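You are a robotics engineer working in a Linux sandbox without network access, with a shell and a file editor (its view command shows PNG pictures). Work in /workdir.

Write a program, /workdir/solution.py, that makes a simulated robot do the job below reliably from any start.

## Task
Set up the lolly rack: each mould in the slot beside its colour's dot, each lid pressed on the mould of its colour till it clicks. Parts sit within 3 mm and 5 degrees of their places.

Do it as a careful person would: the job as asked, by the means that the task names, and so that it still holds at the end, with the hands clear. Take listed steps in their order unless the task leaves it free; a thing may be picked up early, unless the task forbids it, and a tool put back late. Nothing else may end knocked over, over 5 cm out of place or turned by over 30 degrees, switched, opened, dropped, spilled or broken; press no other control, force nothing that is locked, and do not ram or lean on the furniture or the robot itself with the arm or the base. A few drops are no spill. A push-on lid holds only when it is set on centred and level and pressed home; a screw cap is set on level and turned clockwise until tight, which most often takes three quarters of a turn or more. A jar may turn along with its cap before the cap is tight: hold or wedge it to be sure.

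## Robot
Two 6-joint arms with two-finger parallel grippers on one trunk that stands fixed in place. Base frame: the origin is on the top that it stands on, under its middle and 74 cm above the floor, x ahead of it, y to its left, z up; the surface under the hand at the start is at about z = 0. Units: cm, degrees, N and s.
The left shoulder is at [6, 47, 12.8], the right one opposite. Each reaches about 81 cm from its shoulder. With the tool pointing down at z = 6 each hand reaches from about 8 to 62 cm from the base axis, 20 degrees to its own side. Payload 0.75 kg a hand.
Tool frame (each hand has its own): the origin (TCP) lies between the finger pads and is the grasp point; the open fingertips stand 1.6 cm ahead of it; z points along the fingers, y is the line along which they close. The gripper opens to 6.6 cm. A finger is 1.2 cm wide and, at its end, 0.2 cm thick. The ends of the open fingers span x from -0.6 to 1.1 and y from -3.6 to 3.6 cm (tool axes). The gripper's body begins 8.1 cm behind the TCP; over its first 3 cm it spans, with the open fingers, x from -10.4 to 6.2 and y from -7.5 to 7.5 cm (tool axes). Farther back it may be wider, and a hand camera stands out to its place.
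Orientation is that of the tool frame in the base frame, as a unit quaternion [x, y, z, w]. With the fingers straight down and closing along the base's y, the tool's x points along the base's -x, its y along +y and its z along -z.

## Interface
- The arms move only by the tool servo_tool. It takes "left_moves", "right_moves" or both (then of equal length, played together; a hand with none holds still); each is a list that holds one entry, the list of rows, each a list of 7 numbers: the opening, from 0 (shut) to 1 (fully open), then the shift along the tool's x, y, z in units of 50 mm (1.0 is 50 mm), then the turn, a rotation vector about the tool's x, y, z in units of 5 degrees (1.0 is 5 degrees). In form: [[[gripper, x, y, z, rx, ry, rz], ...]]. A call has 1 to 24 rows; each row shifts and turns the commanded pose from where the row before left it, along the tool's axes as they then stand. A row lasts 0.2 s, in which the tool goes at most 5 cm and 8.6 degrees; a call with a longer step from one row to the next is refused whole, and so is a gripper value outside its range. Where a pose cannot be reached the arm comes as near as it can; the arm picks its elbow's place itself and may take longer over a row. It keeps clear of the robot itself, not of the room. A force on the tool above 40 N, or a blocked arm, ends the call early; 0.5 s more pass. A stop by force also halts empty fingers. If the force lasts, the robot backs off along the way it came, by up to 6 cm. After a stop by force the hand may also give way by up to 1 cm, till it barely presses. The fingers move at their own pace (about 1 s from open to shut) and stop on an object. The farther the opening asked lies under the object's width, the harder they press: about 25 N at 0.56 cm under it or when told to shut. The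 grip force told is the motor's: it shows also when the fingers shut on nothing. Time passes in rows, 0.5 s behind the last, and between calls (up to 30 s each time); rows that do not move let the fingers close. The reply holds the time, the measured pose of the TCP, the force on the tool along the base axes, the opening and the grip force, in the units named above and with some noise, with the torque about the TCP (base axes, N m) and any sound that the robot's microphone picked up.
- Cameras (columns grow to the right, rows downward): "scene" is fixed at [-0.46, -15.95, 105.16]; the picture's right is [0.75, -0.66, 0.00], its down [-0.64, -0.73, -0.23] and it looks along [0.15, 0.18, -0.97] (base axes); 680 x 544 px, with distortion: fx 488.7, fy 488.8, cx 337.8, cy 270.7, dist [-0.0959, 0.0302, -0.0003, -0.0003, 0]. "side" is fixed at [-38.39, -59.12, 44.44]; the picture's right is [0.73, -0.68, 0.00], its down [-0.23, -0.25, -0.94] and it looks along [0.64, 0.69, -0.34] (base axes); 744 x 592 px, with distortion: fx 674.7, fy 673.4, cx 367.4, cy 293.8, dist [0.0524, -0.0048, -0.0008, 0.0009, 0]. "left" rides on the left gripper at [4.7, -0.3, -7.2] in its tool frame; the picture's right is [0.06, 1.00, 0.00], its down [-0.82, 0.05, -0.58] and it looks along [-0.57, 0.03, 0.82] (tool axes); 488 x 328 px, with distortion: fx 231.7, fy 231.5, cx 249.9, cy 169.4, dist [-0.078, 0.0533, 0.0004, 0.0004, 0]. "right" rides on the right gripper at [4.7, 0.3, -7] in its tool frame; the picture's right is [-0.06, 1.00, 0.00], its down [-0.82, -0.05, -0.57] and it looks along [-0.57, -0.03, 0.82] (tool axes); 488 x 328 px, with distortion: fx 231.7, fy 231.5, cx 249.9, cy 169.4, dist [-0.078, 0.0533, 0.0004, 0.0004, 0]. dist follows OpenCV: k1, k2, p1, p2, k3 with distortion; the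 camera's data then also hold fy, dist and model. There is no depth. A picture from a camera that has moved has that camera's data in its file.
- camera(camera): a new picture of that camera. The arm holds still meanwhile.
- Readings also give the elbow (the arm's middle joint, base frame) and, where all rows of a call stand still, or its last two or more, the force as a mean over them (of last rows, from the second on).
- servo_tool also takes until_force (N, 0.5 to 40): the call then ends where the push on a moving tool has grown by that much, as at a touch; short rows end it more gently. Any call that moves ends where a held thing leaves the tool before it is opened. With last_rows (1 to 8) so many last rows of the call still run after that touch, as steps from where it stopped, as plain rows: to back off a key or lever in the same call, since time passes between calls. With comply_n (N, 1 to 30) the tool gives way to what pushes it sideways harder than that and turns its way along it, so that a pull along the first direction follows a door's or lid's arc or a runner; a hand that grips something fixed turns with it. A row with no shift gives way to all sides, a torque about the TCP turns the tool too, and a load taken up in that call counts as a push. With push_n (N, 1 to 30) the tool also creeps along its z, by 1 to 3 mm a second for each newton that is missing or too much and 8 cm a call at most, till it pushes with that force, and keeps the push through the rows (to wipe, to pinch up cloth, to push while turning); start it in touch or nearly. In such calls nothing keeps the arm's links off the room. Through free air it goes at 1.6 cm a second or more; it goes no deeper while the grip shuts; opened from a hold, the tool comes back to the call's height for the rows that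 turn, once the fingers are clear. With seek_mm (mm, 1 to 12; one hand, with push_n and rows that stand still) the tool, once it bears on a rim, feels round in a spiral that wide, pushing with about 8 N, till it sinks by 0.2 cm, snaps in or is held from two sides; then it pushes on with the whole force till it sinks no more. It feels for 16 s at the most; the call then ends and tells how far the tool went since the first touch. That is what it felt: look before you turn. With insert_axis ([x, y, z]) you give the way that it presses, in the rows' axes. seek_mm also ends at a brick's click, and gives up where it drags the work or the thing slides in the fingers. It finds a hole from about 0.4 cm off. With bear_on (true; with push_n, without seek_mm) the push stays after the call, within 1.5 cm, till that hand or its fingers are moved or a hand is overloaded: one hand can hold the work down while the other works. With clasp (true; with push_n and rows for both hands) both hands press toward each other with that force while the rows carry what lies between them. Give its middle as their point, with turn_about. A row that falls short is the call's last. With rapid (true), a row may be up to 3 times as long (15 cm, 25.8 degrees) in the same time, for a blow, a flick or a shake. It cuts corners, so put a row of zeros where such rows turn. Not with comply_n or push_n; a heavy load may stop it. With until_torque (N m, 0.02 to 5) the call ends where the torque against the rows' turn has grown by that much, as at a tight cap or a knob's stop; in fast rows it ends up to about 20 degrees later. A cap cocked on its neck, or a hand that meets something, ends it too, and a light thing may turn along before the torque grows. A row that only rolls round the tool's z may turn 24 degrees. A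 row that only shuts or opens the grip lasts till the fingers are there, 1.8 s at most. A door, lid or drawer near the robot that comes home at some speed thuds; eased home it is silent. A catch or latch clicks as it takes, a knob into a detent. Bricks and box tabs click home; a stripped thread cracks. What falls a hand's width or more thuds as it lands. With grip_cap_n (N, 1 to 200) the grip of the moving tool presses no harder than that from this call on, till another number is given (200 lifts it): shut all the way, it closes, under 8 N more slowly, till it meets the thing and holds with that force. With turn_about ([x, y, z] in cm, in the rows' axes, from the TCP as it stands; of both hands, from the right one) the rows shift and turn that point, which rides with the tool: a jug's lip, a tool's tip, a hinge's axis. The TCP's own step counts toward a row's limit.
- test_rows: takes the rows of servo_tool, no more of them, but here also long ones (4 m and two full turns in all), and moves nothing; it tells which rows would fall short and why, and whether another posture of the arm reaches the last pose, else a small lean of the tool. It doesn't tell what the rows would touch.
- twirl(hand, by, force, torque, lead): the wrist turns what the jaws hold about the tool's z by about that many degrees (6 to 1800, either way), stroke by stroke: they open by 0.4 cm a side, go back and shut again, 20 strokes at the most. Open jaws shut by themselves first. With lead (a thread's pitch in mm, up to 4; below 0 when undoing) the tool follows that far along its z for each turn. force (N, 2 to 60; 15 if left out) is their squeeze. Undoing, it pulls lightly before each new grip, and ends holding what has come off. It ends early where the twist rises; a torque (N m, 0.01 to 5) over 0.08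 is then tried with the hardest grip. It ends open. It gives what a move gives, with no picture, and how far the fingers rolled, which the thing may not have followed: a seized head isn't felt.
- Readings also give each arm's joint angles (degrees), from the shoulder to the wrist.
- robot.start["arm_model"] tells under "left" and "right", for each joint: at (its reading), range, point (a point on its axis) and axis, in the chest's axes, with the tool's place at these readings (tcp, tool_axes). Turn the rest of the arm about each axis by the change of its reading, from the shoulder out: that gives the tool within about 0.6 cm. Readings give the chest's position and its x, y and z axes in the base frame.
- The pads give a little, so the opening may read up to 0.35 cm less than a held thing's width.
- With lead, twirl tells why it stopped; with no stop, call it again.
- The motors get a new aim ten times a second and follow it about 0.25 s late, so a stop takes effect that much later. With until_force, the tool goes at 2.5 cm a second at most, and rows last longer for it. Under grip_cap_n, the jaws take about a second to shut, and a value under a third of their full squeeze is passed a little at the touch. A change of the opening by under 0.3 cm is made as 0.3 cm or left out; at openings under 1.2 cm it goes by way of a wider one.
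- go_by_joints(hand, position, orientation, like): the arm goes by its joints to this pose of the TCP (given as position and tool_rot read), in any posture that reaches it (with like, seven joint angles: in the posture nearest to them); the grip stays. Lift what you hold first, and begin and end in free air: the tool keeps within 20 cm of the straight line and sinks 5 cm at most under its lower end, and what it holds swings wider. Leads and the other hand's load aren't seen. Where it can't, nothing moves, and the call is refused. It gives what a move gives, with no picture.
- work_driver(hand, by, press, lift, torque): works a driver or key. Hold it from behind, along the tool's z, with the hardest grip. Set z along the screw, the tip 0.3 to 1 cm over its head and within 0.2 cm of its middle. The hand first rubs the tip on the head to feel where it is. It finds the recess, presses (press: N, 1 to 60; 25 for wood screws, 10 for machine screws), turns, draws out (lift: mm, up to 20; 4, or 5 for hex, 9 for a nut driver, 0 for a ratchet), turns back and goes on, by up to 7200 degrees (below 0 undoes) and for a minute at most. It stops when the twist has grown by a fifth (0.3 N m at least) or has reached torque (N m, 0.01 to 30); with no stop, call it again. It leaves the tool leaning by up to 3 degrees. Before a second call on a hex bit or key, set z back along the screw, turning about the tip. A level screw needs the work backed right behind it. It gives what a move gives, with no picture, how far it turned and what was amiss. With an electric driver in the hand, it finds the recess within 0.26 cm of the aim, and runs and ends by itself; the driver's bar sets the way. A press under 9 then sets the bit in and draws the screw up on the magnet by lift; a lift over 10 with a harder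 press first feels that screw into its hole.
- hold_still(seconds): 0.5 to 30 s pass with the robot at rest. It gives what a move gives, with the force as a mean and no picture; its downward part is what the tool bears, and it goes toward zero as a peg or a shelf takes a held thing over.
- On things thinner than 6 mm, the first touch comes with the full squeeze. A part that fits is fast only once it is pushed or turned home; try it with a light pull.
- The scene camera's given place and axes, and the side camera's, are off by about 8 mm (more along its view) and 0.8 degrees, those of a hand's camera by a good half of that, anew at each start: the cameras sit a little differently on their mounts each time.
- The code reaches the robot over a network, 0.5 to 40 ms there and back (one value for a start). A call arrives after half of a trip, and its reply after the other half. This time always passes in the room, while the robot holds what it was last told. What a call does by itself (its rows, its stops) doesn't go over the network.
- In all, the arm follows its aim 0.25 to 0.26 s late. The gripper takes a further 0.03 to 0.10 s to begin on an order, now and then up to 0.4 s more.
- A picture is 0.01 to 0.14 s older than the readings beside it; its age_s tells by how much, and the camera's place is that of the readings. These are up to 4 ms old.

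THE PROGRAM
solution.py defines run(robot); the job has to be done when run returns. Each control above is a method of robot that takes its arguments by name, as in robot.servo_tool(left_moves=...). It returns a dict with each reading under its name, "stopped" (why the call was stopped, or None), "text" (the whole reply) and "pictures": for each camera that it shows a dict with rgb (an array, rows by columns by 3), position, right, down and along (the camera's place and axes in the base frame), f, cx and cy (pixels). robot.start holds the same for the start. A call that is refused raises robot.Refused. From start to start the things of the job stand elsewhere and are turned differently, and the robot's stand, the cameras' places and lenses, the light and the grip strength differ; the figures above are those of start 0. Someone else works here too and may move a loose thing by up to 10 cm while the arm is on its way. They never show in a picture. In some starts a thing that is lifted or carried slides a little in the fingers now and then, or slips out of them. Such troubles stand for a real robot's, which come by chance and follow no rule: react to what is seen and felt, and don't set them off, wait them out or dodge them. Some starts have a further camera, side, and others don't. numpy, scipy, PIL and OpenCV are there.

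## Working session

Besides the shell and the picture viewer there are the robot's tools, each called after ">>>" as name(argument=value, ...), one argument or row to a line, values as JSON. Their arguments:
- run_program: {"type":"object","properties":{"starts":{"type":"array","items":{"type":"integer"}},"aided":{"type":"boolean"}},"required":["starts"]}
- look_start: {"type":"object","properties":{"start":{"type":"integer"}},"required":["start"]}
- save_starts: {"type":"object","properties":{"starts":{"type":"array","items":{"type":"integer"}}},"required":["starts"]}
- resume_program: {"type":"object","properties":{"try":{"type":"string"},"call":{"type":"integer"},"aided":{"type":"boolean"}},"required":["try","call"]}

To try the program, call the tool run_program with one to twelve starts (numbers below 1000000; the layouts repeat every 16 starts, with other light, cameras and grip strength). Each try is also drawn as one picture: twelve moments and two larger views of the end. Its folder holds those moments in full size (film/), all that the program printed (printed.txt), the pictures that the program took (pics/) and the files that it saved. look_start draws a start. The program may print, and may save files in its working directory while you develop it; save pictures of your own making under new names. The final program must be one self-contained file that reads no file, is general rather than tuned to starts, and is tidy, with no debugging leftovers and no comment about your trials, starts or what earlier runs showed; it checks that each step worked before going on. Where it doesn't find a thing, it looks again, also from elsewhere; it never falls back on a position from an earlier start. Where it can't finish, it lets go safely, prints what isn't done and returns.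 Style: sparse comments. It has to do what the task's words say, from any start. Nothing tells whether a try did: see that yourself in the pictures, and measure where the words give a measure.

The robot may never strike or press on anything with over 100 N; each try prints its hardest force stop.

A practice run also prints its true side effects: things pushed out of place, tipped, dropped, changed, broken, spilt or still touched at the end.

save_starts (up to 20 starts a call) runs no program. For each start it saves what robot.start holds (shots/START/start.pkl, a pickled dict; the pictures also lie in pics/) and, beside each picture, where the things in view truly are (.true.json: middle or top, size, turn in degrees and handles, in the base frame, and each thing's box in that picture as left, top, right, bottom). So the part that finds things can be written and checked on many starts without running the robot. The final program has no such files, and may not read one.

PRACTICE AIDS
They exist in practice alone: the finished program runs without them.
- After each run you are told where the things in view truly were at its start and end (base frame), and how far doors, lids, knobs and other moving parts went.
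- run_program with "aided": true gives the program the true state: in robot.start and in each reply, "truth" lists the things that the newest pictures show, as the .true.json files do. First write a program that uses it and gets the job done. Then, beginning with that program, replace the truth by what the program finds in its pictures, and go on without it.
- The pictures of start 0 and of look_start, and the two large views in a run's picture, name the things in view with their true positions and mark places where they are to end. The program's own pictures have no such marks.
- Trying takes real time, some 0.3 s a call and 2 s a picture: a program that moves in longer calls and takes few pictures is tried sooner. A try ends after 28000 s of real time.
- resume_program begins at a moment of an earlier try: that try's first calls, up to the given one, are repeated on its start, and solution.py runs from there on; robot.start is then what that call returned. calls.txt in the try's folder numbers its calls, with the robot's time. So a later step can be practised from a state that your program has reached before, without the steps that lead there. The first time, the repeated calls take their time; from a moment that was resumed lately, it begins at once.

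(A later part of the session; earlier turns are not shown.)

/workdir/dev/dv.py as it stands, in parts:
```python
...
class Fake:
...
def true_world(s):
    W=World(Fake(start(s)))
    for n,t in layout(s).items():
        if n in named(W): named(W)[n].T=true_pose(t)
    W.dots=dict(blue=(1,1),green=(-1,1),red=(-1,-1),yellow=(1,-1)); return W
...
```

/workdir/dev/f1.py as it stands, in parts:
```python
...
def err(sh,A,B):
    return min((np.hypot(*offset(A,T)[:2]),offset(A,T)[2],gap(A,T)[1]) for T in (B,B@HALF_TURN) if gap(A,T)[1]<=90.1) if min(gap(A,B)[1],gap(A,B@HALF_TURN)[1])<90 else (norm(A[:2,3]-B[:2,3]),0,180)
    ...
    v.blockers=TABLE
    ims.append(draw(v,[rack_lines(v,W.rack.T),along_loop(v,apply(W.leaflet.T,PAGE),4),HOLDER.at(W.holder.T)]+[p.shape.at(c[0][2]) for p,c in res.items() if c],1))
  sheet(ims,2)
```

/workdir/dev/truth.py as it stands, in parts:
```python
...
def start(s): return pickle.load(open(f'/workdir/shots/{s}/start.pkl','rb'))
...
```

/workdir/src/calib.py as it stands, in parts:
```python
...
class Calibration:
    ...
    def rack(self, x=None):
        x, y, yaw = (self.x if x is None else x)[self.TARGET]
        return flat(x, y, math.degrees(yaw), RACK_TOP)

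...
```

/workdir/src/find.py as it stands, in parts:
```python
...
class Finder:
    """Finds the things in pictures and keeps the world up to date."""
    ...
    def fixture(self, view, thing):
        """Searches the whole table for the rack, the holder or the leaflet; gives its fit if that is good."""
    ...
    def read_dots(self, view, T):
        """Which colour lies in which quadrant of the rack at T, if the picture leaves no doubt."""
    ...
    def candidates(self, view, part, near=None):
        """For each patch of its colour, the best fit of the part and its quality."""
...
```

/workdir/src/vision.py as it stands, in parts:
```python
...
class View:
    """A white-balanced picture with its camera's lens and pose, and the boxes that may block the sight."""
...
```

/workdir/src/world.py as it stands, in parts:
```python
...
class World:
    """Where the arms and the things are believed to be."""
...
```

View /workdir/dev/a.png

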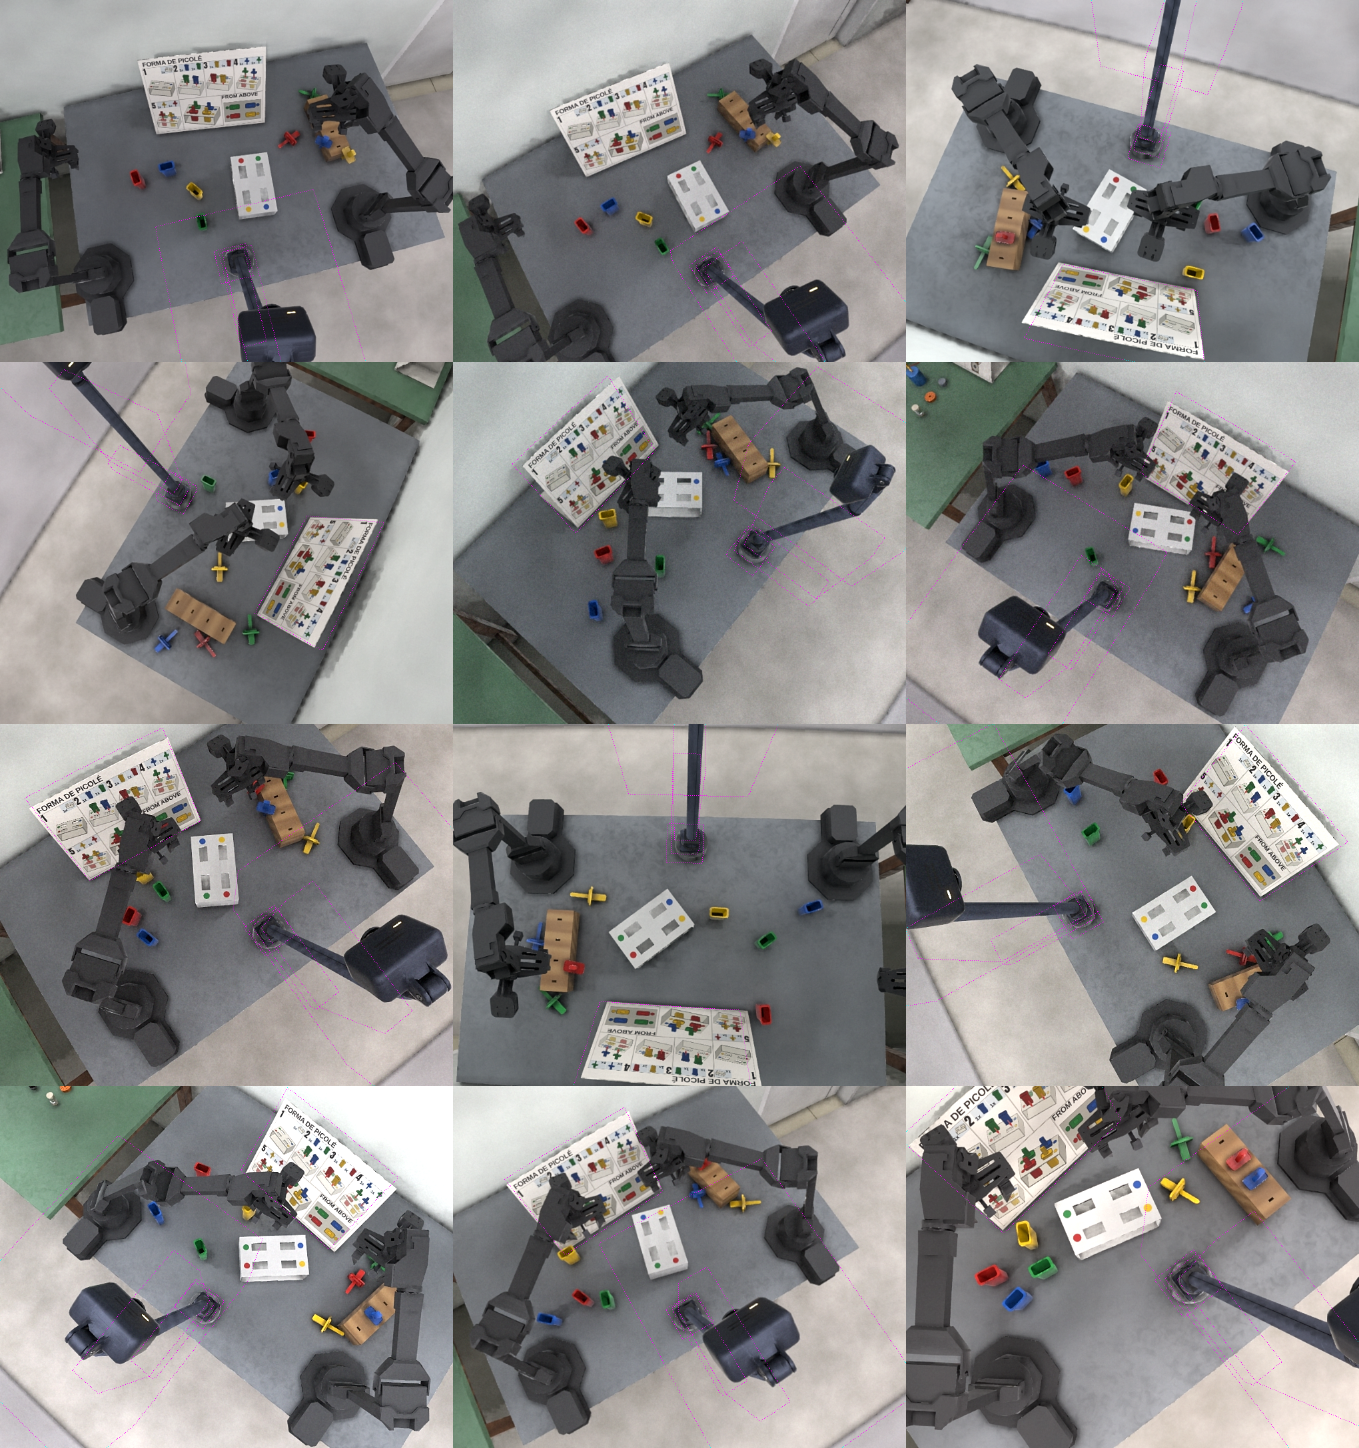

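```bash
cd /workdir; sed -i 's/\[rack_lines(v,W.rack.T),/[tuple(rack_lines(v,W.rack.T)),/' dev/f1.py; cat > dev/f2.py <<'E'
from f1 import *
for s in map(int,sys.argv[1:]):
    st=start(s); W=World(Fake(st)); F=Finder(W); TW=true_world(s)
    v=View('scene',st['pictures']['scene']); o='%3d'%s
    for th,tr in ((W.leaflet,TW.leaflet),(W.rack,TW.rack),(W.holder,TW.holder)):
        f=F.fixture(v,th); th.T=f.T
        e=err(th.shape,f.T,tr.T) if tr.T is not None else (0,0,0)
        o+=' %s %.2f %.2f %s'%(th.shape.name[0],f.score,f.share,'ok ' if e[0]<4.5 and e[2]<4 else 'BAD')
    W.dots=F.read_dots(v,W.rack.T) or {}; o+=' dots' if W.dots else ' ----'
    for p,tr in zip(W.parts,TW.parts):
        c=F.candidates(v,p)
        if not c: o+='  none   '; continue
        e=err(p.shape,c[0][2],tr.T) if tr.T is not None else (0,0,0)
        o+=' %s%.2f%s'%(p.colour[0],c[0][0],'    ' if e[0]<4.5 and e[2]<15 and abs(e[1])<1 else ' rot' if e[0]<8 else ' FAR')
    print(o,flush=True)
E
(python3 dev/f2.py $(seq 16 31) 45 61 > /tmp/a.txt &) ; python3 dev/f2.py $(seq 0 15) 77 100; sleep 4; cat /tmp/a.txt
```

```text
  0 l 0.46 0.58 ok  r 0.71 0.77 ok  h 0.30 0.60 ok  dots b0.99     g0.91     y0.87     r0.76     b0.38 FAR g0.46 FAR y0.95     r0.87    
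  1 l 0.48 0.46 ok  r 0.68 0.70 ok  h 0.50 0.76 ok  dots b0.97     g0.30 FAR y0.89     r0.92     b0.79     g0.74     y0.89     r0.93    
  2 l 0.61 0.57 ok  r 0.44 0.54 ok  h 0.87 1.00 ok  ---- b0.75 rot g0.80     y0.73     r0.50 rot b0.96     g0.96     y0.95     r0.80    
  3 l 0.39 0.64 ok  r 0.84 0.95 ok  h 0.49 0.78 ok  dots b0.99     g0.93     y0.99     r0.98     b0.95     g0.90     y0.94     r0.94    
  4 l 0.56 0.50 ok  r 0.54 0.60 ok  h 0.51 0.86 ok  ---- b0.97     g0.87     y0.96     r0.97     b0.93     g0.49     y0.84     r0.90    
  5 l 0.42 0.39 ok  r 0.88 0.96 ok  h 0.52 0.70 ok  dots b0.79     g0.85     y0.95     r0.95     b0.40 FAR g0.40 FAR y0.94     r0.94    
  6 l 0.62 0.60 ok  r 0.88 1.00 ok  h 0.40 0.55 ok  dots b0.64     g0.94     y0.87     r0.00     b0.91     g0.74     y0.88     r0.00 FAR
  7 l 0.35 0.27 ok  r 0.79 0.99 ok  h 0.45 0.78 ok  dots b0.98     g0.89     y0.99     r0.76     b0.93     g0.94     y0.92     r0.94    
  8 l 0.61 0.79 ok  r 0.70 0.79 ok  h 0.32 0.52 ok  dots b0.95     g0.81     y0.80     r0.93     b0.92     g0.64     y0.61 rot r0.97    
  9 l 0.55 0.50 ok  r 0.86 1.00 ok  h 0.31 0.39 ok  dots b0.42 FAR g0.93     y0.86     r0.53 FAR b0.95     g0.40 FAR y0.43 FAR r0.97 rot
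 10 l 0.52 0.47 ok  r 0.77 0.95 ok  h 0.40 0.62 ok  dots b0.85     g0.92     y0.48 FAR r0.00     b0.99     g0.48 FAR y0.96     r0.13 FAR
 11 l 0.58 0.52 ok  r 0.72 0.94 ok  h 0.32 0.26 BAD dots b0.87     g0.64     y0.41 FAR r0.99     b0.82     g0.42 FAR y0.95     r0.96    
 12 l 0.51 0.72 ok  r 0.91 0.97 ok  h 0.58 0.81 ok  dots b0.91     g0.83     y0.90     r0.95     b0.86     g0.93     y0.97     r0.38 FAR
 13 l 0.41 0.52 ok  r 0.77 0.92 ok  h 0.75 0.92 ok  dots b0.97     g0.94     y0.97     r0.59 FAR b0.97     g0.75     y0.96     r0.75    
 14 l 0.62 0.39 ok  r 0.85 0.99 ok  h 0.36 0.45 ok  dots b0.72     g0.97     y0.41 FAR r0.53 rot b0.37 FAR g0.63     y0.96     r0.70    
 15 l 0.55 0.42 ok  r 0.88 0.98 ok  h 0.46 0.55 ok  dots b0.94     g0.88     y0.27 FAR r0.53 FAR b0.40 FAR g0.36 FAR y0.66 rot r0.91    
 77 l 0.41 0.54 ok  r 0.78 0.99 ok  h 0.50 0.58 ok  dots b0.96     g0.97     y0.97     r0.53 FAR b0.98     g0.35 FAR y0.97     r0.92    
100 l 0.58 0.52 ok  r 0.55 0.72 ok  h 0.58 0.71 ok  dots b0.92     g0.98     y0.82 rot r0.94     b0.75     g0.86     y0.81     r0.50 FAR
 16 l 0.46 0.46 ok  r 0.94 0.99 ok  h 0.30 0.51 ok  dots b0.86     g0.95     y0.91     r0.00     b0.93     g0.51 FAR y0.96     r0.22 FAR
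 17 l 0.39 0.59 ok  r 0.71 0.96 ok  h 0.31 0.57 ok  dots b0.90     g0.95     y0.86     r0.90     b0.94     g0.40 FAR y0.96     r0.59 FAR
 18 l 0.55 0.48 ok  r 0.71 0.75 ok  h 0.40 0.48 ok  dots b0.00 FAR g0.76     y0.71     r0.94     b0.00     g0.90     y0.79     r0.39 FAR
 19 l 0.36 0.43 BAD r 0.83 0.93 ok  h 0.52 0.87 ok  dots b0.96     g0.93     y0.94     r0.97     b0.95     g0.89     y0.96     r0.94    
 20 l 0.52 0.39 ok  r 0.67 0.78 ok  h 0.36 0.63 ok  dots b0.90     g0.50 FAR y0.86     r0.91     b0.41     g0.70     y0.74     r0.44 FAR
 21 l 0.51 0.38 ok  r 0.58 0.73 ok  h 0.23 0.41 ok  ---- b0.87     g0.69     y0.87     r0.90     b0.76     g0.92     y0.94     r0.80    
 22 l 0.43 0.43 ok  r 0.75 0.95 ok  h 0.20 0.41 ok  dots b1.00     g0.97     y0.90     r0.97     b0.38     g0.96     y0.97     r0.63    
 23 l 0.45 0.67 ok  r 0.78 0.95 ok  h 0.36 0.62 ok  dots b0.94     g0.90     y0.96     r0.82 rot b0.95     g0.57 FAR y0.94     r0.50 FAR
 24 l 0.56 0.70 ok  r 0.72 0.99 ok  h 0.41 0.71 ok  dots b0.94     g0.87     y0.81     r0.88     b0.92     g0.76     y0.69 rot r0.96    
 25 l 0.80 0.67 ok  r 0.89 1.00 ok  h 0.34 0.54 ok  dots b0.78     g0.75     y0.66     r0.91     b0.87     g0.86     y0.43 FAR r0.72 rot
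 26 l 0.48 0.52 ok  r 0.79 0.92 ok  h 0.51 0.52 ok  dots b0.95     g0.94     y0.87     r0.97     b0.99     g0.43 FAR y0.98     r0.35 FAR
 27 l 0.57 0.50 ok  r 0.47 0.54 ok  h 0.36 0.21 BAD ---- b0.95     g0.82     y0.98     r0.96     b0.54 FAR g0.87     y0.69 rot r0.49 rot
 28 l 0.47 0.51 ok  r 0.95 0.92 ok  h 0.63 0.82 ok  dots b0.89     g0.93     y0.96     r0.75 FAR b0.92     g0.33 FAR y0.98      none   
 29 l 0.79 0.61 ok  r 0.88 0.97 ok  h 0.44 0.50 ok  dots b0.66 rot g0.92     y0.95     r0.36 FAR b0.42 FAR g0.68     y0.94     r0.73    
 30 l 0.66 0.51 ok  r 0.81 1.00 ok  h 0.48 0.79 ok  dots b0.97     g0.96     y0.87     r0.98     b0.97     g0.97     y0.96     r0.94    
 31 l 0.66 0.64 ok  r 0.77 0.97 ok  h 0.41 0.76 ok  dots b0.92     g0.94     y0.74     r0.57 FAR b0.90     g0.37 FAR y0.97     r0.98    
 45 l 0.41 0.70 ok  r 0.81 0.97 ok  h 0.71 0.76 ok  dots b0.97     g0.97     y0.97     r0.79     b0.97     g0.37 FAR y0.96     r0.92    
 61 l 0.34 0.25 BAD r 0.90 0.94 ok  h 0.36 0.63 ok  dots b0.00 FAR g0.91     y0.98     r0.00     b0.67     g0.36 FAR y0.95     r0.47 FAR
```

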